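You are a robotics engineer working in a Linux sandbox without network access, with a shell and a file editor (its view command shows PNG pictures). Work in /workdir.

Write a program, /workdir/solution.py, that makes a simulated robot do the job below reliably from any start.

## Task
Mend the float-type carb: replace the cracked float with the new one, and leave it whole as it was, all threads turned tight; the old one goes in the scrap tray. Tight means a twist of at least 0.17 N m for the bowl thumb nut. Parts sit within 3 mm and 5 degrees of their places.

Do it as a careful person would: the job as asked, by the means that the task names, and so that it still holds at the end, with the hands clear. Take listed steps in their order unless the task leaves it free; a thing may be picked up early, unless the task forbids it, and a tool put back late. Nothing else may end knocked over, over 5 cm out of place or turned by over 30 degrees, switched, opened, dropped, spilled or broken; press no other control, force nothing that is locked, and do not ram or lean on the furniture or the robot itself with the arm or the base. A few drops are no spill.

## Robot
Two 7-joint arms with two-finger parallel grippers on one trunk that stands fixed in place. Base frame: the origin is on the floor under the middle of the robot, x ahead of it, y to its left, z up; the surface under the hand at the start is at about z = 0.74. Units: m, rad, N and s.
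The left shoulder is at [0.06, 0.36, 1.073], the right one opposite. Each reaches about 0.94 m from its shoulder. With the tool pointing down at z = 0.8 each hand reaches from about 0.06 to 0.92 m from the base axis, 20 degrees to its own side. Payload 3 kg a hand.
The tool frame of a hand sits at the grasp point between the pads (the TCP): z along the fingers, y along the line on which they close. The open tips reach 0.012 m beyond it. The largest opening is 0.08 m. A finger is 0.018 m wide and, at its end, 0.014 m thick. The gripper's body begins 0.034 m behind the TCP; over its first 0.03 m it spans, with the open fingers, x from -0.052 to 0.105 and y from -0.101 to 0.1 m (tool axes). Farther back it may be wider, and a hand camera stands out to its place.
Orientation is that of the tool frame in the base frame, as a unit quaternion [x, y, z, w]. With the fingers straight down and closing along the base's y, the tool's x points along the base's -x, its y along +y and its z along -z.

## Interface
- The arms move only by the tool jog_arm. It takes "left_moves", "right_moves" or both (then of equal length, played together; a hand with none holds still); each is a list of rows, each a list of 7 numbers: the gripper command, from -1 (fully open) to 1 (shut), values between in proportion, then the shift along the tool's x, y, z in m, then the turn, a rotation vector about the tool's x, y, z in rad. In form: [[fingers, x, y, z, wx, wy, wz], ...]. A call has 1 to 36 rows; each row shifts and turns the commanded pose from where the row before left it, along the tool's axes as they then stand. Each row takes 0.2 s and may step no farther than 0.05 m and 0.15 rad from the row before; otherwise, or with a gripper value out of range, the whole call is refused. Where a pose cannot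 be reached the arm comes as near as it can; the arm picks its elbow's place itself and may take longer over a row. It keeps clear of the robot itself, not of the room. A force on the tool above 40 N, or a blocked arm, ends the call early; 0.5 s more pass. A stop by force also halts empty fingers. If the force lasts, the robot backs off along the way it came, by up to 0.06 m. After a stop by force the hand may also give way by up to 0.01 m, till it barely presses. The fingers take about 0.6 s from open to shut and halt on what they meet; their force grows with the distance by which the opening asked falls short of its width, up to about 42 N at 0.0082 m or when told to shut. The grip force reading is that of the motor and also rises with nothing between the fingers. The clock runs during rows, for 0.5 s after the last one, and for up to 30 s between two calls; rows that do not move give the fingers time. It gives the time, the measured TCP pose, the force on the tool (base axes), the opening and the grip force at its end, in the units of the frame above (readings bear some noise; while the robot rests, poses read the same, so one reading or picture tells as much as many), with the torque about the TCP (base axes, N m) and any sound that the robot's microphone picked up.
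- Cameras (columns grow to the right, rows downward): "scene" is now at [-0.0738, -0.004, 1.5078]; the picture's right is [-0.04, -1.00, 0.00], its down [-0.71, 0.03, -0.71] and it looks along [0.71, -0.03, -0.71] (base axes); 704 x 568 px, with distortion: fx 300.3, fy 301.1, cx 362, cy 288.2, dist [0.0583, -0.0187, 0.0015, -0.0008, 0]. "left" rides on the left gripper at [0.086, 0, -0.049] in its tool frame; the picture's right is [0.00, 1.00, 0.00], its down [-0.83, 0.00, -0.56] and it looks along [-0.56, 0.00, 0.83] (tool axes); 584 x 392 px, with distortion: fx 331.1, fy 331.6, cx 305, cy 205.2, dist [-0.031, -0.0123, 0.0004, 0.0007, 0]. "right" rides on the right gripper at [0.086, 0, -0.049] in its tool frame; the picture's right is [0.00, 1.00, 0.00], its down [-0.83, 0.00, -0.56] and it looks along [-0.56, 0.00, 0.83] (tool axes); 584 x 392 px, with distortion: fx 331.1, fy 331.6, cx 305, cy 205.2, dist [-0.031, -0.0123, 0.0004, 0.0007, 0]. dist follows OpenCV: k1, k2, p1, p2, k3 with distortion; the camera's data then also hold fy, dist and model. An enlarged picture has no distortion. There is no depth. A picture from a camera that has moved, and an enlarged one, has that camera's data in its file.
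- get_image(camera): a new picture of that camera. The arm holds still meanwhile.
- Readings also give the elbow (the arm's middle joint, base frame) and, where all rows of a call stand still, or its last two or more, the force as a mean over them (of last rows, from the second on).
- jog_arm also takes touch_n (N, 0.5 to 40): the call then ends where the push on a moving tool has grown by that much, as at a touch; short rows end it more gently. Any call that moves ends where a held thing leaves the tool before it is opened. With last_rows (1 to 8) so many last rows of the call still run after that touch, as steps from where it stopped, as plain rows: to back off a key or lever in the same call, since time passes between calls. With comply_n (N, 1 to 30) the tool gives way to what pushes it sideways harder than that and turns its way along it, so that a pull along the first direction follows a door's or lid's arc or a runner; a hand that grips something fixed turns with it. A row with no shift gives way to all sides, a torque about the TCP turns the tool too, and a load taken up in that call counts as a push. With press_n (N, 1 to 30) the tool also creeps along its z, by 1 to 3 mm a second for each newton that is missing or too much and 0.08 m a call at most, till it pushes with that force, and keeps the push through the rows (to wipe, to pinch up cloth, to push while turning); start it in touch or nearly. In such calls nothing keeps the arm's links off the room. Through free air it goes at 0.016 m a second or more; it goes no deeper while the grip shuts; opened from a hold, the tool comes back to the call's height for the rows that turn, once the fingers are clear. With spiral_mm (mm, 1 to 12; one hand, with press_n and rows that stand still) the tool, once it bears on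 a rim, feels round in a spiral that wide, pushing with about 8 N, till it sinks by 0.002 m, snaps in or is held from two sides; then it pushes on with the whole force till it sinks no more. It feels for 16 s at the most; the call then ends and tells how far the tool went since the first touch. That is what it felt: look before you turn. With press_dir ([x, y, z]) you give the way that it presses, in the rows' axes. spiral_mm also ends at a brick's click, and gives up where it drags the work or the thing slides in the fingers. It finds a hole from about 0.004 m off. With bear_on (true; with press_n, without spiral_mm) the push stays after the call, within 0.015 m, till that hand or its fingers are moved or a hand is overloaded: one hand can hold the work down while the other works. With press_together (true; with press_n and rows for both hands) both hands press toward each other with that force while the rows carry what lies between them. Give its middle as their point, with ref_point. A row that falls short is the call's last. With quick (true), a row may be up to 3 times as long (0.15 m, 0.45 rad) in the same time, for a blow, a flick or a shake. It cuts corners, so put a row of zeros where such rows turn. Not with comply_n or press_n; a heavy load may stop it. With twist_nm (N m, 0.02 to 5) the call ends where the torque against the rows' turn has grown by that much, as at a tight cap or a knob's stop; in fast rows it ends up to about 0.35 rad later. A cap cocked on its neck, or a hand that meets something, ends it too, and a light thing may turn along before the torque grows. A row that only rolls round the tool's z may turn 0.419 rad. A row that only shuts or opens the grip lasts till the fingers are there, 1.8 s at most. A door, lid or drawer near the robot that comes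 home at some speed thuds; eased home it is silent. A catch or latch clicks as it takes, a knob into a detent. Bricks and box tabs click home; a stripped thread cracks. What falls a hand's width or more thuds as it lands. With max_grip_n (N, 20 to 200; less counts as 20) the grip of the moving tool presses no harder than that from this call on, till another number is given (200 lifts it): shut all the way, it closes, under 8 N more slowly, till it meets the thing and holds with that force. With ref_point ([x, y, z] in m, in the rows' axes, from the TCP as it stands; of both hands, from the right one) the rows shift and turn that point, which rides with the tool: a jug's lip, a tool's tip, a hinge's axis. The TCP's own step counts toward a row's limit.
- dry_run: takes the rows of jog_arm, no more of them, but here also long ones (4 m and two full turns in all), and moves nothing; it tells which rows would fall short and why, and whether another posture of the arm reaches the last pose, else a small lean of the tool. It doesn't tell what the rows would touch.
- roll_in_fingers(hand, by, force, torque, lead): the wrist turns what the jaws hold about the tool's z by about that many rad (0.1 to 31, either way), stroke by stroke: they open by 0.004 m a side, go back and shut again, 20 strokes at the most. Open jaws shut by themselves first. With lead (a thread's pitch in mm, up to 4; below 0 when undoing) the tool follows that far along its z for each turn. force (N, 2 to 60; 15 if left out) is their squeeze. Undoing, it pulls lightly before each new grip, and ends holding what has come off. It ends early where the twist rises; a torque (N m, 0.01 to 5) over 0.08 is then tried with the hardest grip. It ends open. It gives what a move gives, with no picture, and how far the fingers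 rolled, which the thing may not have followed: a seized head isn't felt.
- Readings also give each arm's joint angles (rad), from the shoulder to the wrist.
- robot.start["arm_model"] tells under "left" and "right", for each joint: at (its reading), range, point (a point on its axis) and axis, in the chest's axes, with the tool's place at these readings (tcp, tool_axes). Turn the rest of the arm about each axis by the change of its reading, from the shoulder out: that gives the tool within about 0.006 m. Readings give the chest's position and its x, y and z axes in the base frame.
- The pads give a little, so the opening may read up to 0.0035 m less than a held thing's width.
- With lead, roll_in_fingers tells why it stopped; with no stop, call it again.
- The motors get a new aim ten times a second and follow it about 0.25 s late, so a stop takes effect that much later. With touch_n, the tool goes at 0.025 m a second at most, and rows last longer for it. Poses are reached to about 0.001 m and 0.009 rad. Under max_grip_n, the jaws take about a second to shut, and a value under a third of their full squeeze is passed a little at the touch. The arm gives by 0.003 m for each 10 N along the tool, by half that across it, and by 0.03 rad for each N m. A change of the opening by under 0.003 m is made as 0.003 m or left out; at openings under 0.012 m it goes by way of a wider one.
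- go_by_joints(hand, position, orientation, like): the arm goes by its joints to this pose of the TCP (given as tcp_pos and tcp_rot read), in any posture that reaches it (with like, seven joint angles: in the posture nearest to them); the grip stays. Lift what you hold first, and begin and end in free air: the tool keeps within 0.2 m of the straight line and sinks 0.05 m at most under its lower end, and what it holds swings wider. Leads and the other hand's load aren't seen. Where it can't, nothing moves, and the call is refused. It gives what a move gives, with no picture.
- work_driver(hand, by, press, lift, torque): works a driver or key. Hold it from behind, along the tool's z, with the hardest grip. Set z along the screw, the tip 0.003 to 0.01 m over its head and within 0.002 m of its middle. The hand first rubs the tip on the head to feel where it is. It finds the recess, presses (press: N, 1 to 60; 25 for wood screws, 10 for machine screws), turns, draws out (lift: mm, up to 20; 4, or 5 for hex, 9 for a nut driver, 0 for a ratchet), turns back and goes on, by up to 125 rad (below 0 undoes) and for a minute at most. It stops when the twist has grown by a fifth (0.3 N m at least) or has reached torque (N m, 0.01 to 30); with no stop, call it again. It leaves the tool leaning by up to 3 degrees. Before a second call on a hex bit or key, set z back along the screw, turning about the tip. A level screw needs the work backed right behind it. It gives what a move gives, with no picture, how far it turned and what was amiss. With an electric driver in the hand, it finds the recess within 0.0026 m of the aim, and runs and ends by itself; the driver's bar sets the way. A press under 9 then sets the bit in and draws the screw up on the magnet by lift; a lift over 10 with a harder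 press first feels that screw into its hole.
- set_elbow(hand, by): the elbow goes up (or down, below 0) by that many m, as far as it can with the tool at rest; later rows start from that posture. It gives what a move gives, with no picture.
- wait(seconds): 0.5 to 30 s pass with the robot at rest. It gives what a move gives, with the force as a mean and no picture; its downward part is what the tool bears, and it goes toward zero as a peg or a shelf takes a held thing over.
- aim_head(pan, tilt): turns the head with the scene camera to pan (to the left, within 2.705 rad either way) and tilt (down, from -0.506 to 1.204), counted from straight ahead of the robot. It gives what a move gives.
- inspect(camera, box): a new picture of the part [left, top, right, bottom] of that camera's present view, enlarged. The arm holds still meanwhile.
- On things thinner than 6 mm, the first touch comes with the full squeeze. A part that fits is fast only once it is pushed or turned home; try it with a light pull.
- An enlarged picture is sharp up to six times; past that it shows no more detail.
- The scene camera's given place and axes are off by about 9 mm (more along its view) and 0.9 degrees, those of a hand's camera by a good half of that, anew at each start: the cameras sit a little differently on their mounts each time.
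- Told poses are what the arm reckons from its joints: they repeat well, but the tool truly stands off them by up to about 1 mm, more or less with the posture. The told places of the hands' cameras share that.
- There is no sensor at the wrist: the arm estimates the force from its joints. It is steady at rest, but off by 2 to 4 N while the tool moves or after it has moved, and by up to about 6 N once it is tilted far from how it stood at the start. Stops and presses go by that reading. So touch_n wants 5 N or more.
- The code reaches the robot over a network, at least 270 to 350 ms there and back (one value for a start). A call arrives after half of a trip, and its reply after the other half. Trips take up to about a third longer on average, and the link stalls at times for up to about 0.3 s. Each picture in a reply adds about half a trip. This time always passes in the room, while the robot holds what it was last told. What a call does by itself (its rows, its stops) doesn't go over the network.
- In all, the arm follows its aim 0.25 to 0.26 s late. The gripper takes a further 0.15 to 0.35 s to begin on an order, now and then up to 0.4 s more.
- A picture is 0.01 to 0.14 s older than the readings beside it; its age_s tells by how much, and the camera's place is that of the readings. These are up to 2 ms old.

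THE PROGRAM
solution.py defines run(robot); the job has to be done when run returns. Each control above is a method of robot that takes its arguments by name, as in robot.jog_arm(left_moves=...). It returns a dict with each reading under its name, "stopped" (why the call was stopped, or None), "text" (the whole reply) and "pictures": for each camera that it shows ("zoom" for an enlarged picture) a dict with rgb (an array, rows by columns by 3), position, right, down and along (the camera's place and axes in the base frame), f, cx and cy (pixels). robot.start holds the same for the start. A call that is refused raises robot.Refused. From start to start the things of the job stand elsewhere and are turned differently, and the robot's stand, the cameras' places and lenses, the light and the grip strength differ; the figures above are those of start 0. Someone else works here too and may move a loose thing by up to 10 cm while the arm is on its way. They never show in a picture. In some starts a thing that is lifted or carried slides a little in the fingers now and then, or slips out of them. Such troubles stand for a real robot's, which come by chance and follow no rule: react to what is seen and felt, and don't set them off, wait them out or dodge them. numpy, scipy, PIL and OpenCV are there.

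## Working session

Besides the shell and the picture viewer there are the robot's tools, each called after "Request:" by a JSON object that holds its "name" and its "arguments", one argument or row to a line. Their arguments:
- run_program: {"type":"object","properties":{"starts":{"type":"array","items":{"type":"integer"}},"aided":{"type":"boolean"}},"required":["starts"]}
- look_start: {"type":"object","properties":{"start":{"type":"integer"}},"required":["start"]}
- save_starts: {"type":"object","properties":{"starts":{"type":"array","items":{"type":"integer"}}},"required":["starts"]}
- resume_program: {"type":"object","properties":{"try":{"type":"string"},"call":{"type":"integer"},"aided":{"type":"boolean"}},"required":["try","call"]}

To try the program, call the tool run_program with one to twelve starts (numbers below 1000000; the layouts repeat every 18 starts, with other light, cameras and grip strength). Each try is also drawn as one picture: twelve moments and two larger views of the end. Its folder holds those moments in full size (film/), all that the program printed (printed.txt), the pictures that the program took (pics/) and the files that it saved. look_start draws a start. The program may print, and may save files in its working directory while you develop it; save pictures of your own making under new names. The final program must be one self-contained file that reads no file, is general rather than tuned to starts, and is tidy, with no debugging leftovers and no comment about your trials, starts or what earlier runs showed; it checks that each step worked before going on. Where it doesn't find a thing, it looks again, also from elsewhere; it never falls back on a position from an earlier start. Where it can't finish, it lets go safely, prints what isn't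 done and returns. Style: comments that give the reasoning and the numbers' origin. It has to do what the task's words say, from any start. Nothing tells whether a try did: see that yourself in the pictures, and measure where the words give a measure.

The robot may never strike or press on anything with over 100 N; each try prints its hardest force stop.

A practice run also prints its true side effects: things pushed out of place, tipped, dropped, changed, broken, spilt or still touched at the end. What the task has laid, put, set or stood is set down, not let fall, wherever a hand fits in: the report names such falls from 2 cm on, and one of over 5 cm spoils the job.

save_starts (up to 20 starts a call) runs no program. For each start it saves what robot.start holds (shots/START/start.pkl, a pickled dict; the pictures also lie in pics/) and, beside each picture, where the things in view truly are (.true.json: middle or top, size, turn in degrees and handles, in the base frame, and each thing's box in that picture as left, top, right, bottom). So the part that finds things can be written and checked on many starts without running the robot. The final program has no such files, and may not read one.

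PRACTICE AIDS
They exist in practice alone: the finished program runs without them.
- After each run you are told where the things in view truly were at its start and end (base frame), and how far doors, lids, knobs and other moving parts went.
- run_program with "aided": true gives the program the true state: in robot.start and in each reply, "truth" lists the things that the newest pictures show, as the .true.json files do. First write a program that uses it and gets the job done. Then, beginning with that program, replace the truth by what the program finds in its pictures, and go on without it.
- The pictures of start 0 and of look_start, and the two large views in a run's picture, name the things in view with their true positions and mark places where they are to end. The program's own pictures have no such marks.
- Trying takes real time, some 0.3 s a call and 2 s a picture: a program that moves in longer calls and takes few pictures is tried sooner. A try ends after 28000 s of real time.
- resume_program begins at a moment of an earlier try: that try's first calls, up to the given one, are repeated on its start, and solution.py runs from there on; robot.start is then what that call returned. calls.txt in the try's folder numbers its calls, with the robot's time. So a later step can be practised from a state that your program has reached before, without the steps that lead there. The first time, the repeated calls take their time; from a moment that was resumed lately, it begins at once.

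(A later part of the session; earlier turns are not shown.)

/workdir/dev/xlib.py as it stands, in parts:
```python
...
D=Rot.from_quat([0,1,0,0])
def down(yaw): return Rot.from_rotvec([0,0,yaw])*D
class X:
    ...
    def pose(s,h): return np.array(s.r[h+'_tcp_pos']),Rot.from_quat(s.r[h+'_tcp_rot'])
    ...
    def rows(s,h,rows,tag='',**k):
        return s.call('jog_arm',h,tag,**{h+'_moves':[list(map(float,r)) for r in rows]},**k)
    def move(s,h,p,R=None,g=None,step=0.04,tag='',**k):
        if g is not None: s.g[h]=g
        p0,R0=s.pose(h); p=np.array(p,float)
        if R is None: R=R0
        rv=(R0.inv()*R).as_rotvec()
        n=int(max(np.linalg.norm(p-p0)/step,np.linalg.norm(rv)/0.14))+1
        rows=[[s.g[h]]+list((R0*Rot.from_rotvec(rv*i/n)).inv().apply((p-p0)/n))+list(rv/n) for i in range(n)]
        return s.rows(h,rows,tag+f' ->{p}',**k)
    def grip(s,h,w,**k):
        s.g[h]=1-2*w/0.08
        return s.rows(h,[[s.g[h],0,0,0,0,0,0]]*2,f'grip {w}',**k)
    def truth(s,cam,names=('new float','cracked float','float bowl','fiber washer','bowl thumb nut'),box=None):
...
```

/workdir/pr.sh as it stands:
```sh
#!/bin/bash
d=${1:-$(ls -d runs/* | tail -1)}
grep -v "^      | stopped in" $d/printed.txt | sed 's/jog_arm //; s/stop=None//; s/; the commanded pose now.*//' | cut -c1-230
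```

```bash
cd /workdir; ./pr.sh | sed 's/p=\[[^]]*\]//; s/rv=\[ *[^ ]* *[^ ]* */yaw=/; s/(left hand)//' | cut -c1-170
```

```text
[498.3] stroke 1.0 {}  yaw=-0.102] F=[-0.3, -0.2, 2.3] T=[0.31, 0.17, -0.09] w=0.0235 gf=42.1 
      T bowl thumb nut [0.67, 0.05, 0.847] 146.0 0 [0.84, 0.854]
[500.1] stroke 0.72 {'twist_nm': 0.1}  yaw=-0.1161] F=[0.1, -0.4, 2.9] T=[0.09, 0.23, 0.03] w=0.0235 gf=41.4 stop=stopped in row 3 : the torque grew by the amount asked; 
      T bowl thumb nut [0.67, 0.05, 0.847] 145.0 0 [0.84, 0.854]
[502.2] grip 0.034  yaw=-0.1161] F=[1.5, -1.5, 1.7] T=[0.13, 0.16, 0.04] w=0.0345 gf=0.0 
[503.3] stroke -0.3 {}  yaw=0.1862] F=[1.3, -2.6, 0.9] T=[0.29, 0.11, 0.09] w=0.0345 gf=0.0 
[504.8] stroke 0.06 {}  yaw=0.1181] F=[2.1, -2.3, 0.4] T=[0.21, 0.17, -0.05] w=0.0345 gf=0.1 
[506.4] grip 0  yaw=0.1181] F=[2.4, -2.5, 0.2] T=[0.17, 0.22, 0.0] w=0.023 gf=42.1 
[508.0] stroke 0.72 {'twist_nm': 0.15}  yaw=0.08 ] F=[0.4, -1.2, 0.1] T=[0.13, 0.08, 0.0] w=0.023 gf=42.1 stop=stopped in row 3 : the torque grew by the amount asked; the
      T bowl thumb nut [0.67, 0.05, 0.847] 143.0 0 [0.84, 0.854]
[510.0] grip 0.034  yaw=0.082] F=[1.0, -1.6, -0.2] T=[0.21, 0.13, 0.02] w=0.034 gf=0.1 
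[511.0] stroke -0.3 {}  yaw=0.3865] F=[0.9, -1.2, 0.2] T=[0.18, 0.1, 0.11] w=0.034 gf=0.0 
[512.5] stroke 0.06 {}  yaw=0.3254] F=[1.6, -2.0, 0.9] T=[0.27, 0.13, 0.08] w=0.034 gf=0.1 
[514.1] grip 0  yaw=0.3254] F=[-0.6, -1.0, 2.6] T=[0.21, 0.05, 0.09] w=0.0235 gf=41.7 
[517.8] stroke 0.72 {'twist_nm': 0.2}  yaw=0.1743] F=[0.5, -1.7, 1.3] T=[0.22, 0.12, 0.02] w=0.0232 gf=42.4 stop=stopped in row 9 : the torque grew by the amount asked; t
      T bowl thumb nut [0.67, 0.05, 0.847] 137.0 0 [0.84, 0.854]
[519.9] grip 0.034  yaw=0.1782] F=[1.1, -2.0, 0.8] T=[0.24, 0.16, 0.12] w=0.0343 gf=0.2 
[520.9] stroke -0.3 {}  yaw=0.487 ] F=[1.1, -2.7, -0.7] T=[0.3, 0.14, 0.01] w=0.0343 gf=0.1 
[522.3] stroke 0.06 {}  yaw=0.4191] F=[2.0, -1.1, -0.2] T=[0.09, 0.18, 0.0] w=0.0343 gf=0.0 
[524.1] grip 0  yaw=0.4211] F=[-0.4, 0.1, 1.4] T=[0.13, 0.07, 0.05] w=0.0232 gf=42.4 
[530.1] stroke 0.72 {'twist_nm': 0.3}  yaw=0.1802] F=[1.7, -2.0, -0.3] T=[0.04, 0.09, 0.07] w=0.0232 gf=41.7 stop=stopped in row 13 : the torque grew by the amount asked;
      T bowl thumb nut [0.67, 0.05, 0.847] 124.0 0 [0.84, 0.854]
[532.0] grip 0.034  yaw=0.1822] F=[1.9, -2.2, -0.3] T=[0.22, 0.15, 0.05] w=0.0343 gf=0.0 
[533.0] stroke -0.3 {}  yaw=0.4929] F=[0.8, -0.8, 0.3] T=[0.15, 0.08, 0.02] w=0.0343 gf=0.0 
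[534.4] stroke 0.06 {}  yaw=0.423 ] F=[0.3, -3.4, -0.3] T=[0.46, 0.05, 0.04] w=0.0343 gf=0.1 
[536.0] grip 0  yaw=0.423] F=[0.8, -3.5, -0.2] T=[0.36, -0.06, -0.06] w=0.023 gf=42.3 
[541.4] stroke 0.72 {'twist_nm': 0.4}  yaw=0.1621] F=[1.6, -3.6, 0.3] T=[0.15, 0.14, -0.06] w=0.023 gf=42.0 stop=stopped in row 15 : the torque grew by the amount asked; 
      T bowl thumb nut [0.67, 0.05, 0.847] 117.0 0 [0.84, 0.854]
[543.5] grip 0.034  yaw=0.1641] F=[1.2, -3.1, 0.1] T=[0.18, 0.11, 0.02] w=0.034 gf=0.0 
[544.5] stroke -0.3 {}  yaw=0.4701] F=[0.2, -1.5, 0.4] T=[0.23, 0.02, 0.07] w=0.034 gf=0.1 
[545.9] stroke 0.06 {}  yaw=0.4089] F=[2.5, -1.3, 1.1] T=[0.24, 0.32, 0.07] w=0.034 gf=0.0 
[547.5] grip 0  yaw=0.4089] F=[0.8, -1.0, 2.7] T=[0.08, 0.15, 0.13] w=0.0235 gf=41.8 
[558.3] stroke 0.72 {'twist_nm': 0.5}  yaw=-0.3152] F=[1.5, -2.3, 1.3] T=[0.31, 0.08, 0.19] w=0.023 gf=41.5 
      T bowl thumb nut [0.67, 0.05, 0.847] 112.0 0 [0.84, 0.854]
[560.4] grip 0.034  yaw=-0.3175] F=[1.5, -2.5, 1.0] T=[0.32, 0.08, 0.16] w=0.034 gf=0.0 
[561.4] stroke -0.3 {}  yaw=-0.012] F=[1.7, -1.3, -0.3] T=[0.15, 0.12, 0.1] w=0.034 gf=0.0 
[562.8] stroke 0.06 {}  yaw=-0.074] F=[1.4, -1.9, 0.8] T=[0.28, 0.15, 0.11] w=0.034 gf=0.0 
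[564.4] grip 0  yaw=-0.072] F=[0.7, -0.5, 1.3] T=[0.29, 0.07, 0.15] w=0.0235 gf=42.4 
[572.4] stroke 0.72 {'twist_nm': 0.7}  yaw=-0.7904] F=[1.2, -1.4, 1.3] T=[0.14, 0.03, 0.13] w=0.0232 gf=42.3 
      T bowl thumb nut [0.67, 0.05, 0.847] 110.0 0 [0.84, 0.854]
[574.5] grip 0.034  yaw=-0.803 ] F=[1.0, -1.3, 1.3] T=[0.13, 0.01, -0.04] w=0.0343 gf=0.0 
[575.5] stroke -0.3 {}  yaw=-0.4909] F=[1.0, -2.3, 0.9] T=[0.22, 0.0, 0.01] w=0.0343 gf=0.0 
[577.0] stroke 0.06 {}  yaw=-0.555 ] F=[1.9, -1.9, 1.3] T=[0.22, 0.17, -0.01] w=0.0343 gf=0.0 
[578.5] grip 0  yaw=-0.5613] F=[0.5, -0.8, 2.7] T=[0.18, 0.09, -0.06] w=0.0232 gf=42.3 
[581.0] stroke -0.5 {'twist_nm': 0.1}  yaw=-0.4618] F=[2.8, -1.6, 1.0] T=[0.0, 0.18, 0.16] w=0.023 gf=42.2 stop=stopped in row 6 : the torque grew by the amount asked; th
      T bowl thumb nut [0.67, 0.05, 0.847] 110.0 0 [0.84, 0.854]
[582.9] grip 0.034  yaw=-0.4618] F=[1.7, -1.2, 1.0] T=[0.07, 0.2, 0.07] w=0.0338 gf=0.0 
[584.3] stroke -0.06 {}  yaw=-0.4026] F=[1.3, -3.1, -0.4] T=[0.29, 0.14, 0.04] w=0.0338 gf=0.1 
[585.8] grip 0  yaw=-0.4026] F=[2.8, -4.2, -0.5] T=[0.34, 0.15, -0.03] w=0.023 gf=41.4 
[586.9] stroke -0.5 {'twist_nm': 0.15}  yaw=-0.3967] F=[0.9, -3.5, -0.8] T=[0.35, 0.08, 0.21] w=0.023 gf=42.3 stop=stopped in row 2 : the torque grew by the amount asked;
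      T bowl thumb nut [0.67, 0.05, 0.847] 110.0 0 [0.84, 0.854]
[588.8] grip 0.034  yaw=-0.4007] F=[0.8, -3.4, -0.7] T=[0.32, 0.07, 0.06] w=0.0338 gf=0.1 
[590.2] stroke -0.06 {}  yaw=-0.3418] F=[0.9, -3.2, 0.0] T=[0.34, 0.06, 0.02] w=0.0338 gf=0.1 
[591.8] grip 0  yaw=-0.3438] F=[0.3, -3.2, 0.9] T=[0.48, 0.07, -0.13] w=0.023 gf=41.8 
[593.0] stroke -0.5 {'twist_nm': 0.2}  yaw=-0.3418] F=[-0.6, -1.8, 1.2] T=[0.25, 0.05, -0.01] w=0.023 gf=41.6 stop=stopped in row 2 : the torque grew by the amount asked;
      T bowl thumb nut [0.67, 0.05, 0.847] 111.0 0 [0.84, 0.854]
[595.0] grip 0.034  yaw=-0.3438] F=[0.7, -2.1, 0.0] T=[0.25, 0.06, 0.0] w=0.034 gf=0.1 
[596.4] stroke -0.06 {}  yaw=-0.2849] F=[1.1, -2.0, -0.3] T=[0.27, 0.14, -0.02] w=0.034 gf=0.2 
[598.0] grip 0  yaw=-0.2849] F=[2.1, -2.2, -0.3] T=[0.08, 0.14, 0.01] w=0.0232 gf=42.2 
[599.2] stroke -0.5 {'twist_nm': 0.25}  yaw=-0.281] F=[0.2, -1.9, 0.9] T=[0.33, 0.04, 0.07] w=0.0232 gf=41.8 stop=stopped in row 2 : the torque grew by the amount asked; 
      T bowl thumb nut [0.67, 0.05, 0.847] 111.0 0 [0.84, 0.854]
[601.1] grip 0.034  yaw=-0.2829] F=[0.4, -2.0, 0.6] T=[0.24, 0.06, 0.09] w=0.0343 gf=0.0 
[602.5] stroke -0.06 {}  yaw=-0.2244] F=[2.3, -2.0, 1.5] T=[0.29, 0.21, 0.17] w=0.0343 gf=0.0 
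[604.1] grip 0  yaw=-0.2244] F=[1.7, -0.7, 1.7] T=[0.29, 0.1, 0.18] w=0.0235 gf=42.1 
[605.4] stroke -0.5 {'twist_nm': 0.3}  yaw=-0.2105] F=[0.3, -3.0, 2.0] T=[0.47, 0.03, 0.28] w=0.0235 gf=42.1 stop=stopped in row 3 : the torque grew by the amount asked; 
      T bowl thumb nut [0.67, 0.05, 0.847] 112.0 0 [0.84, 0.854]
[607.3] grip 0.034  yaw=-0.2125] F=[0.3, -2.6, 1.7] T=[0.33, 0.06, 0.12] w=0.0345 gf=0.1 
[608.7] stroke -0.06 {}  yaw=-0.1562] F=[2.5, -2.4, 0.4] T=[0.3, 0.31, 0.01] w=0.0345 gf=0.0 
[610.3] grip 0  yaw=-0.1562] F=[0.8, -1.6, 2.0] T=[0.23, 0.36, 0.03] w=0.0235 gf=42.2 
[618.5] stroke -0.5 {'twist_nm': 0.4}  yaw=0.3375] F=[0.8, -1.9, 1.3] T=[0.37, 0.12, -0.12] w=0.023 gf=42.1 
      T bowl thumb nut [0.67, 0.05, 0.847] 121.0 0 [0.84, 0.854]
[620.6] stroke -1.0 {}  yaw=1.3498] F=[0.8, -1.2, 1.6] T=[0.17, 0.08, 0.0] w=0.023 gf=42.3 
      T bowl thumb nut [0.67, 0.05, 0.848] 179.0 0 [0.841, 0.855]
[636.2] roll_in_fingers   yaw=1.3938] F=[0.2, -2.3, -0.2] T=[0.29, -0.06, -0.04] w=0.0361 gf=0.0 stop=the twist at the wrist rose to the torque asked for
      | fingers rolled: 0.733
      | strokes: 2
      | stopped: the twist at the wrist rose to the torque asked for
      T bowl thumb nut [0.67, 0.05, 0.847] 125.0 0 [0.84, 0.854]
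[646.2] roll_in_fingers   yaw=-1.6047] F=[0.2, -0.4, 1.5] T=[0.07, -0.05, 0.04] w=0.0366 gf=0.0 
      | fingers rolled: 3.002
      | strokes: 2
      T bowl thumb nut [0.67, 0.05, 0.847] 123.0 0 [0.84, 0.854]
```

```bash
cd /workdir; cat runs/003_start0/calls.txt | sed -n 10,15p| tr '\n' ';'; cat > dev/e8.py <<'EOF'
def run(robot):
    x=X(robot); h='left'; x.g[h]=1
    def T(n=['bowl thumb nut'],box=None): return x.truth(h,names=n,box=box)
    def stroke(a,g,step,**k):
        n=int(np.ceil(abs(a)/step-1e-6))
        return x.rows(h,[[g,0,0,0,0,0,a/n]]*n,f'stroke {a} {k}',**k)
    for i in range(6):
        stroke(-0.1,1,0.02); T()
    print('tighten again')
    for i in range(12):
        stroke(0.1,1,0.02); T()
    stroke(1.0,1,0.1); T()
    print('twist levels on the tight nut')
    for tw in [0.2,0.3,0.4,0.5,0.6]:
        x.grip(h,0.034)
        y=(x.pose(h)[1]*D.inv()).as_rotvec()[2]
        stroke(y-0.5,x.g[h],0.3)
        print('free:'); stroke(1.0,x.g[h],0.1,twist_nm=tw)
        x.grip(h,0)
        stroke(1.0,1,0.1,twist_nm=tw); T()
    print('undo')
    x.grip(h,0.034); x.grip(h,0)
    for i in range(8):
        stroke(-0.1,1,0.02); T()
    print('pull')
    for i in range(8):
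        x.rows(h,[[1,0,0,-0.002,0,0,0]],'pull')
        if x.r['stopped']: break
EOF
cat dev/xlib.py dev/e8.py > solution.py
```

```text
10 13.9 s jog_arm;11 14.9 s jog_arm;12 15.2 s get_image;13 16.9 s jog_arm;14 17.2 s get_image;15 36.4 s roll_in_fingers;
```

Request:
{"name": "resume_program", "arguments": {
  "try": "runs/003_start0",
  "call": 13,
  "aided": true
}}

```text
start 0: the program ran to its end; ended at 143 s after 94 calls; force stops 0; side effects: cb nut is still touched; picture: runs/010_start0/film.png
truly, at the start (base frame, m): new float middle [0.747, 0.033, 0.749], turned 102.0 degrees; float bowl middle [0.67, 0.05, 0.817], turned -90.0 degrees; fiber washer middle [0.67, 0.05, 0.838], turned -90.0 degrees; bowl thumb nut middle [0.67, 0.05, 0.847], turned -90.0 degrees; scrap tray top [0.594, -0.153, 0.744], turned -114.0 degrees; scrap tray middle [0.594, -0.153, 0.754], turned -114.0 degrees; push rod middle [0.773, 0.321, 0.801], turned -90.0 degrees; head nut middle [0.59, 0.38, 0.748], turned -90.0 degrees; push rod middle [0.774, 0.371, 0.801], turned -90.0 degrees; rocker arm middle [0.685, 0.345, 0.746], turned -90.0 degrees; head nut middle [0.59, 0.43, 0.748], turned -90.0 degrees; rocker arm middle [0.685, 0.4, 0.746], turned -90.0 degrees; rocker nut middle [0.65, 0.465, 0.749], turned -90.0 degrees; head nut middle [0.59, 0.48, 0.748], turned -90.0 degrees; push rod stand middle [0.775, 0.345, 0.758], turned -90.0 degrees; blue valve spring middle [0.71, 0.465, 0.752], turned -90.0 degrees
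truly, at the end (base frame, m): new float middle [0.747, 0.033, 0.749], turned 102.0 degrees; float bowl middle [0.67, 0.05, 0.817], turned -90.0 degrees; fiber washer middle [0.67, 0.05, 0.838], turned -90.0 degrees; bowl thumb nut middle [0.67, 0.05, 0.847], turned -87.0 degrees; scrap tray top [0.594, -0.153, 0.744], turned -114.0 degrees; washer peg middle [0.756, 0.215, 0.754], turned -69.0 degrees; scrap tray middle [0.594, -0.153, 0.754], turned -114.0 degrees; carburetor leaflet middle [0.906, -0.105, 0.873], turned -95.0 degrees; push rod middle [0.773, 0.321, 0.801], turned -90.0 degrees; rocker arm middle [0.685, 0.345, 0.746], turned -90.0 degrees; push rod stand middle [0.775, 0.345, 0.758], turned -90.0 degrees; push rod middle [0.774, 0.371, 0.801], turned -90.0 degrees; head nut middle [0.59, 0.38, 0.748], turned -90.0 degrees; rocker arm middle [0.685, 0.4, 0.746], turned -90.0 degrees; head nut middle [0.59, 0.43, 0.748], turned -90.0 degrees; rocker nut middle [0.65, 0.465, 0.749], turned -90.0 degrees
 [0.67, 0.05, 0.847] -123.0 0 [0.84, 0.854]
[122.9] jog_arm stroke -0.1 {} p=[0.67   0.0501 0.8548] rv=[ 0.0021  0.0021 -1.2098] F=[-0.2, -0.5, 3.8] T=[0.1, 0.17, -0.38] w=0.023 gf=41.7 stop=None
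      T bowl thumb nut [0.67, 0.05, 0.847] -118.0 0 [0.84, 0.854]
[125.2] jog_arm stroke -0.1 {} p=[0.6699 0.0501 0.8548] rv=[ 0.      0.     -1.1055] F=[0.7, -1.6, 1.3] T=[0.24, 0.09, -0.22] w=0.023 gf=41.8 stop=None
      T bowl thumb nut [0.67, 0.05, 0.847] -112.0 0 [0.84, 0.854]
[127.5] jog_arm stroke -0.1 {} p=[0.6699 0.0501 0.8548] rv=[ 0.0021  0.0021 -1.0033] F=[0.3, -3.4, 0.5] T=[0.51, 0.01, -0.07] w=0.023 gf=42.0 stop=None
      T bowl thumb nut [0.67, 0.05, 0.847] -106.0 0 [0.84, 0.854]
[129.8] jog_arm stroke -0.1 {} p=[0.6699 0.0501 0.8548] rv=[ 0.      0.0021 -0.9067] F=[2.1, -1.8, 1.2] T=[0.17, 0.26, -0.1] w=0.023 gf=41.8 stop=None
      T bowl thumb nut [0.67, 0.05, 0.847] -100.0 0 [0.84, 0.854]
[132.0] jog_arm stroke -0.1 {} p=[0.6699 0.05   0.8548] rv=[ 0.      0.     -0.7993] F=[0.4, -1.9, 1.3] T=[0.07, 0.15, 0.01] w=0.023 gf=41.8 stop=None
      T bowl thumb nut [0.67, 0.05, 0.847] -94.0 0 [0.84, 0.854]
[134.3] jog_arm stroke -0.1 {} p=[0.6699 0.05   0.8548] rv=[ 0.      0.002  -0.6979] F=[1.2, -2.7, 0.9] T=[0.4, 0.03, -0.01] w=0.023 gf=41.7 stop=None
      T bowl thumb nut [0.67, 0.05, 0.847] -88.0 0 [0.84, 0.854]
pull
[135.8] jog_arm pull p=[0.6699 0.05   0.8548] rv=[ 0.      0.002  -0.6979] F=[1.9, -3.5, -3.9] T=[0.37, -0.01, 0.01] w=0.023 gf=42.2 stop=None
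[136.8] jog_arm pull p=[0.6699 0.05   0.8548] rv=[ 0.      0.002  -0.6979] F=[2.5, -3.6, -9.3] T=[0.3, 0.04, 0.05] w=0.023 gf=41.7 stop=None
[137.8] jog_arm pull p=[0.6699 0.05   0.8548] rv=[ 0.      0.002  -0.6979] F=[2.5, -3.9, -14.9] T=[0.26, 0.01, 0.03] w=0.023 gf=42.3 stop=None
[138.8] jog_arm pull p=[0.6698 0.05   0.8549] rv=[ 0.002   0.0041 -0.7004] F=[2.9, -4.5, -20.2] T=[0.29, 0.05, -0.03] w=0.023 gf=41.7 stop=None
[139.8] jog_arm pull p=[0.6698 0.0501 0.8566] rv=[ 0.      0.0041 -0.6979] F=[2.1, -3.1, -21.1] T=[0.25, 0.12, -0.07] w=0.023 gf=41.8 stop=None
[140.8] jog_arm pull p=[0.6697 0.05   0.8587] rv=[ 0.      0.0041 -0.7004] F=[0.6, -3.2, -20.1] T=[0.31, 0.06, -0.13] w=0.023 gf=41.9 stop=None
[141.8] jog_arm pull p=[0.6696 0.0503 0.8613] rv=[ 0.      0.0041 -0.6979] F=[2.3, -3.2, -20.5] T=[0.28, 0.15, -0.19] w=0.0228 gf=42.2 stop=None
[142.8] jog_arm pull p=[0.6696 0.0504 0.8628] rv=[ 0.      0.0041 -0.6979] F=[2.6, -3.4, -20.6] T=[0.31, 0.23, -0.2] w=0.0225 gf=41.9 stop=None
```

```bash
cd /workdir; ./pr.sh | grep -v "grip 0" | sed 's/p=\[[^ ]* *[^ ]* */z=/; s/rv=\[ *[^ ]* *[^ ]* */yaw=/; s/(left hand).*//; s/gf=[^ ]*//; s/{}//' | sed -z 's/\n *T bowl thumb nut \[[^]]*\]/ NUT/g' | sed 's/0 \[0.84.*//' | cut -c1-170
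```

```text
[18.7] stroke -0.1  z=0.8537] yaw=0.1] F=[2.2, -1.9, 1.1] T=[0.01, 0.08, 0.05] w=0.0235   NUT -85.0 
[21.0] stroke -0.1  z=0.8538] yaw=0.2003] F=[-1.2, -0.6, 0.5] T=[0.2, -0.01, 0.04] w=0.0235   NUT -79.0 
[23.2] stroke -0.1  z=0.8538] yaw=0.301] F=[-0.1, -1.0, 0.9] T=[0.14, -0.07, -0.01] w=0.0235   NUT -73.0 
[25.5] stroke -0.1  z=0.8538] yaw=0.4026] F=[0.8, -0.7, 1.3] T=[0.22, 0.04, 0.01] w=0.0235   NUT -68.0 
[27.8] stroke -0.1  z=0.8538] yaw=0.503 ] F=[2.9, -3.4, 0.4] T=[0.24, 0.07, -0.06] w=0.0235   NUT -62.0 
[30.0] stroke -0.1  z=0.8538] yaw=0.6074] F=[0.2, -1.3, -0.1] T=[0.24, 0.22, -0.06] w=0.0235   NUT -56.0 
tighten again
[32.3] stroke 0.1  z=0.8538] yaw=0.5074] F=[1.9, -2.5, 0.2] T=[0.16, 0.24, -0.03] w=0.0235   NUT -62.0 
[34.6] stroke 0.1  z=0.8538] yaw=0.4046] F=[0.5, -1.6, 1.8] T=[0.25, 0.09, 0.09] w=0.0235   NUT -67.0 
[36.8] stroke 0.1  z=0.8538] yaw=0.3053] F=[-0.4, -1.8, 1.9] T=[0.18, 0.22, 0.07] w=0.0235   NUT -73.0 
[39.1] stroke 0.1  z=0.8537] yaw=0.2063] F=[3.6, -0.8, 0.9] T=[0.17, 0.44, 0.07] w=0.0235   NUT -79.0 
[41.4] stroke 0.1  z=0.8537] yaw=0.108] F=[1.1, -2.8, 0.5] T=[0.27, 0.05, 0.1] w=0.0235   NUT -84.0 
[43.6] stroke 0.1  z=0.8537] yaw=0.004] F=[0.8, -2.6, 0.6] T=[0.3, -0.06, -0.01] w=0.0235   NUT -90.0 
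[45.9] stroke 0.1  z=0.8537] yaw=-0.092] F=[0.9, -4.9, 1.1] T=[0.27, 0.04, 0.24] w=0.0235   NUT -96.0 
[48.2] stroke 0.1  z=0.8537] yaw=-0.1904] F=[2.7, -4.4, -0.6] T=[0.15, 0.15, 0.29] w=0.0235   NUT -101.0 
[50.5] stroke 0.1  z=0.8537] yaw=-0.2951] F=[2.2, -3.6, 0.8] T=[0.0, 0.15, 0.3] w=0.0235   NUT -106.0 
[52.7] stroke 0.1  z=0.8537] yaw=-0.3987] F=[0.6, -4.6, 1.4] T=[0.36, 0.06, 0.13] w=0.0235   NUT -107.0 
[55.0] stroke 0.1  z=0.8536] yaw=-0.4953] F=[1.9, -2.4, -0.3] T=[0.31, 0.26, 0.0] w=0.023   NUT -107.0 
[57.3] stroke 0.1  z=0.8536] yaw=-0.5885] F=[0.9, -2.0, 0.6] T=[0.25, 0.09, 0.14] w=0.023   NUT -108.0 
[60.5] stroke 1.0  z=0.8538] yaw=-1.5906] F=[-0.2, -0.6, 2.0] T=[0.22, 0.31, 0.28] w=0.0235   NUT -124.0 
twist levels on the tight nut
[65.6] stroke -2.0948228589506646  z=0.8545] yaw=0.5055] F=[2.3, -0.8, 0.4] T=[0.12, 0.18, -0.1] w=0.0336  
free:
[67.8] stroke 1.0 {'twist_nm': 0.2} z=0.8536] yaw=0.104] F=[0.2, -1.4, 0.7] T=[0.25, -0.02, 0.09] w=0.0336  stop=stopped in row 5 
[70.5] stroke 1.0 {'twist_nm': 0.2} z=0.8537] yaw=0.096] F=[0.2, -0.8, 0.1] T=[0.04, -0.01, 0.04] w=0.0232  stop=stopped in row 2  NUT -124.0 
[73.8] stroke -0.40198048964647204  z=0.8535] yaw=0.5055] F=[2.1, -1.1, 0.7] T=[0.19, 0.28, 0.03] w=0.0343  
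free:
[76.6] stroke 1.0 {'twist_nm': 0.3} z=0.8536] yaw=-0.5011] F=[-0.1, -1.4, -0.2] T=[0.27, -0.01, 0.05] w=0.0343  
[79.6] stroke 1.0 {'twist_nm': 0.3} z=0.8538] yaw=-0.5239] F=[0.5, -1.2, 0.3] T=[0.01, -0.02, 0.11] w=0.0235  stop=stopped in row 2  NUT -124.0 
[83.2] stroke -1.02197787970666  z=0.854] yaw=0.5118] F=[1.3, -1.7, 0.5] T=[0.13, 0.12, 0.04] w=0.0345  
free:
[86.0] stroke 1.0 {'twist_nm': 0.4} z=0.8537] yaw=-0.4972] F=[2.6, -1.8, 1.0] T=[0.23, 0.28, 0.04] w=0.0345  
[90.0] stroke 1.0 {'twist_nm': 0.4} z=0.8538] yaw=-0.9201] F=[1.8, -1.2, -0.1] T=[0.11, 0.13, 0.09] w=0.023  stop=stopped in row 6  NUT -124.0 
[94.0] stroke -1.4156668139903723  z=0.854 ] yaw=0.5094] F=[0.8, -2.3, -0.2] T=[0.24, 0.05, 0.05] w=0.034  
free:
[96.8] stroke 1.0 {'twist_nm': 0.5} z=0.854 ] yaw=-0.5035] F=[2.2, -1.0, 1.9] T=[0.13, 0.23, -0.08] w=0.034  
[100.7] stroke 1.0 {'twist_nm': 0.5} z=0.8545] yaw=-0.9318] F=[0.7, -1.9, 1.3] T=[0.16, 0.11, 0.06] w=0.023  stop=stopped in row 6  NUT -124.0 
[104.4] stroke -1.4308698359878522  z=0.8547] yaw=0.5055] F=[-0.6, -2.5, 0.6] T=[0.26, -0.15, 0.08] w=0.034  
free:
[107.2] stroke 1.0 {'twist_nm': 0.6} z=0.8548] yaw=-0.5055] F=[1.1, -2.2, -0.1] T=[0.1, 0.14, 0.04] w=0.034  
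[112.9] stroke 1.0 {'twist_nm': 0.6} z=0.8548] yaw=-1.493] F=[3.0, -0.5, 1.4] T=[0.07, 0.38, 0.42] w=0.023   NUT -125.0 
undo
[118.4] stroke -0.1  z=0.8548] yaw=-1.4051] F=[0.4, -1.6, 0.1] T=[0.25, 0.06, -0.17] w=0.023   NUT -125.0 
[120.7] stroke -0.1  z=0.8548] yaw=-1.3142] F=[2.6, -0.7, 1.2] T=[0.08, 0.15, -0.28] w=0.023   NUT -123.0 
[122.9] stroke -0.1  z=0.8548] yaw=-1.2098] F=[-0.2, -0.5, 3.8] T=[0.1, 0.17, -0.38] w=0.023   NUT -118.0 
[125.2] stroke -0.1  z=0.8548] yaw=-1.1055] F=[0.7, -1.6, 1.3] T=[0.24, 0.09, -0.22] w=0.023   NUT -112.0 
[127.5] stroke -0.1  z=0.8548] yaw=-1.0033] F=[0.3, -3.4, 0.5] T=[0.51, 0.01, -0.07] w=0.023   NUT -106.0 
[129.8] stroke -0.1  z=0.8548] yaw=-0.9067] F=[2.1, -1.8, 1.2] T=[0.17, 0.26, -0.1] w=0.023   NUT -100.0 
[132.0] stroke -0.1  z=0.8548] yaw=-0.7993] F=[0.4, -1.9, 1.3] T=[0.07, 0.15, 0.01] w=0.023   NUT -94.0 
[134.3] stroke -0.1  z=0.8548] yaw=-0.6979] F=[1.2, -2.7, 0.9] T=[0.4, 0.03, -0.01] w=0.023   NUT -88.0 
pull
[135.8] pull z=0.8548] yaw=-0.6979] F=[1.9, -3.5, -3.9] T=[0.37, -0.01, 0.01] w=0.023  
[136.8] pull z=0.8548] yaw=-0.6979] F=[2.5, -3.6, -9.3] T=[0.3, 0.04, 0.05] w=0.023  
[137.8] pull z=0.8548] yaw=-0.6979] F=[2.5, -3.9, -14.9] T=[0.26, 0.01, 0.03] w=0.023  
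[138.8] pull z=0.8549] yaw=-0.7004] F=[2.9, -4.5, -20.2] T=[0.29, 0.05, -0.03] w=0.023  
[139.8] pull z=0.8566] yaw=-0.6979] F=[2.1, -3.1, -21.1] T=[0.25, 0.12, -0.07] w=0.023  
[140.8] pull z=0.8587] yaw=-0.7004] F=[0.6, -3.2, -20.1] T=[0.31, 0.06, -0.13] w=0.023  
[141.8] pull z=0.8613] yaw=-0.6979] F=[2.3, -3.2, -20.5] T=[0.28, 0.15, -0.19] w=0.0228  
[142.8] pull z=0.8628] yaw=-0.6979] F=[2.6, -3.4, -20.6] T=[0.31, 0.23, -0.2] w=0.0225  
```

```bash
cd /workdir; cat > dev/e9.py <<'EOF'
def run(robot):
    x=X(robot); r=np.radians
    tr={t['name']:t for t in robot.start['truth'] if 'centre' in t}
    C=np.array(tr['float bowl']['centre'][:2]); Fl=np.array(tr['new float']['centre'][:2])
    h='left' if C[1]>0.01 or (abs(C[1])<0.01 and Fl[1]>0) else 'right'; o='right' if h=='left' else 'left'
    sg=1 if h=='left' else -1
    log=[]
    def proj(p,P):
        v=np.array(P)-p['position']; z=v@p['along']; return np.array([p['f']*(v@p['right'])/z+p['cx'],p['f']*(v@p['down'])/z+p['cy']]),z
    def cam(h):
        p,R=x.pose(h); M=R.as_matrix()
        return dict(position=p+M@[0.086,0,-0.049],right=M[:,1],down=M@[-0.828,0,-0.561],along=M@[-0.561,0,0.828],f=331.,cx=305.,cy=205.)
    def shot(tag,c,P=None,half=0.05,box=None):
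        if P is not None:
            uv,z=proj(cam(c),P); w=331*half/z
            uv=np.clip(uv,[1.49*w,w],[584-1.49*w,392-w])
            box=[max(0,int(uv[0]-1.49*w)),max(0,int(uv[1]-w)),min(584,int(uv[0]+1.49*w)),min(392,int(uv[1]+w))]
        q=robot.get_image(camera=c) if box is None else robot.inspect(camera=c,box=box)
        p=dict(list(q['pictures'].values())[0]); 
        import cv2
        p['png']=cv2.imencode('.png',p.pop('rgb'))[1].tobytes()
        log.append(dict(tag=tag,cam=c,pic=p,truth=q['truth'],read={k:v for k,v in x.r.items() if k not in('pictures','truth')}))
        return {t['name']:t for t in q['truth'] if 'centre' in t}
    def to(p,R=D,**k): x.move(h,p,R,**k)
    x.move(o,[0.42,-sg*0.46,1.08],D)
    to([0.42,sg*0.46,1.08])
    shot('scene','scene')
    shot('scenezoom','scene',box=[230,200,480,400])
    to([C[0]-0.06,C[1]-0.02,1.03]); shot('st0',h)
    to([C[0]-0.06,C[1]+0.02,1.03]); shot('st1',h)
    for k,(yaw,z,tilt) in enumerate([(0,0.92,0),(0,0.89,0),(-90*sg,0.89,0),(-180*sg,0.89,0),(-90*sg,0.95,0),(0,0.89,-0.5)]):
        to([C[0]+0.08*tilt,C[1],z],Rot.from_rotvec([0,tilt,0])*down(r(yaw)*0.995))
        shot(f'cal{k}',h,[*C,0.80],0.055)
    to([C[0]-0.05,C[1],0.93])
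    S={'left':np.array([0.06,0.36]),'right':np.array([0.06,-0.36])}
    if np.linalg.norm(Fl-S[h])>0.78:
        to([0.42,sg*0.46,1.08]); h,o=o,h; sg=-sg
    b=np.degrees(np.arctan2(*(C-Fl)[::-1]))
    ys=[(b+a+180)%360-180 for a in (50,130,-50,-130)] if np.linalg.norm(C-Fl)<0.15 else [0]
    y=r(min(ys,key=abs))
    to([*Fl,0.93],down(y),g=-0.5)
    t=shot('fl0',h); Fl=np.array(t['new float']['centre'][:2])
    to([*Fl,0.875],down(y))
    t=shot('fl1',h,[*Fl,0.755],0.04); Fl=np.array(t['new float']['centre'][:2])
    spots=[np.array([0.45,0.05]),np.array([0.47,-0.07])]
    for i in range(5):
        to([*Fl,0.875],down(y)); to([*Fl,0.761],down(y),step=0.025)
        x.grip(h,0)
        def chk(tag):
            t=shot(tag,h,box=[160,192,450,392]).get('new float'); p,R=x.pose(h)
            print('   HELD',tag,None if t is None else (R.inv().apply(np.array(t['centre'])-p).round(4),t['centre'],t['yaw'],t['tilt']),x.r[h+'_gripper_width'])
            return t
        chk('grip')
        to([*Fl,0.88],down(y)); chk('up')
        Fl=spots[i%2]; y=0
        to([*Fl,0.88],down(y)); chk('over')
        if x.r[h+'_gripper_width']>0.03:
            to([*Fl,0.775]); to([*Fl,0.75],touch_n=6)
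        x.grip(h,0.06)
        to([*Fl,0.90]); t=shot('down',h).get('new float'); print('   DOWN',t)
        if t is None or t['tilt']>20: break
        Fl=np.array(t['centre'][:2])
    pickle.dump(log,open('log.pkl','wb'))
EOF
cat dev/xlib.py dev/e9.py > solution.py
```

```text
(no output)
```

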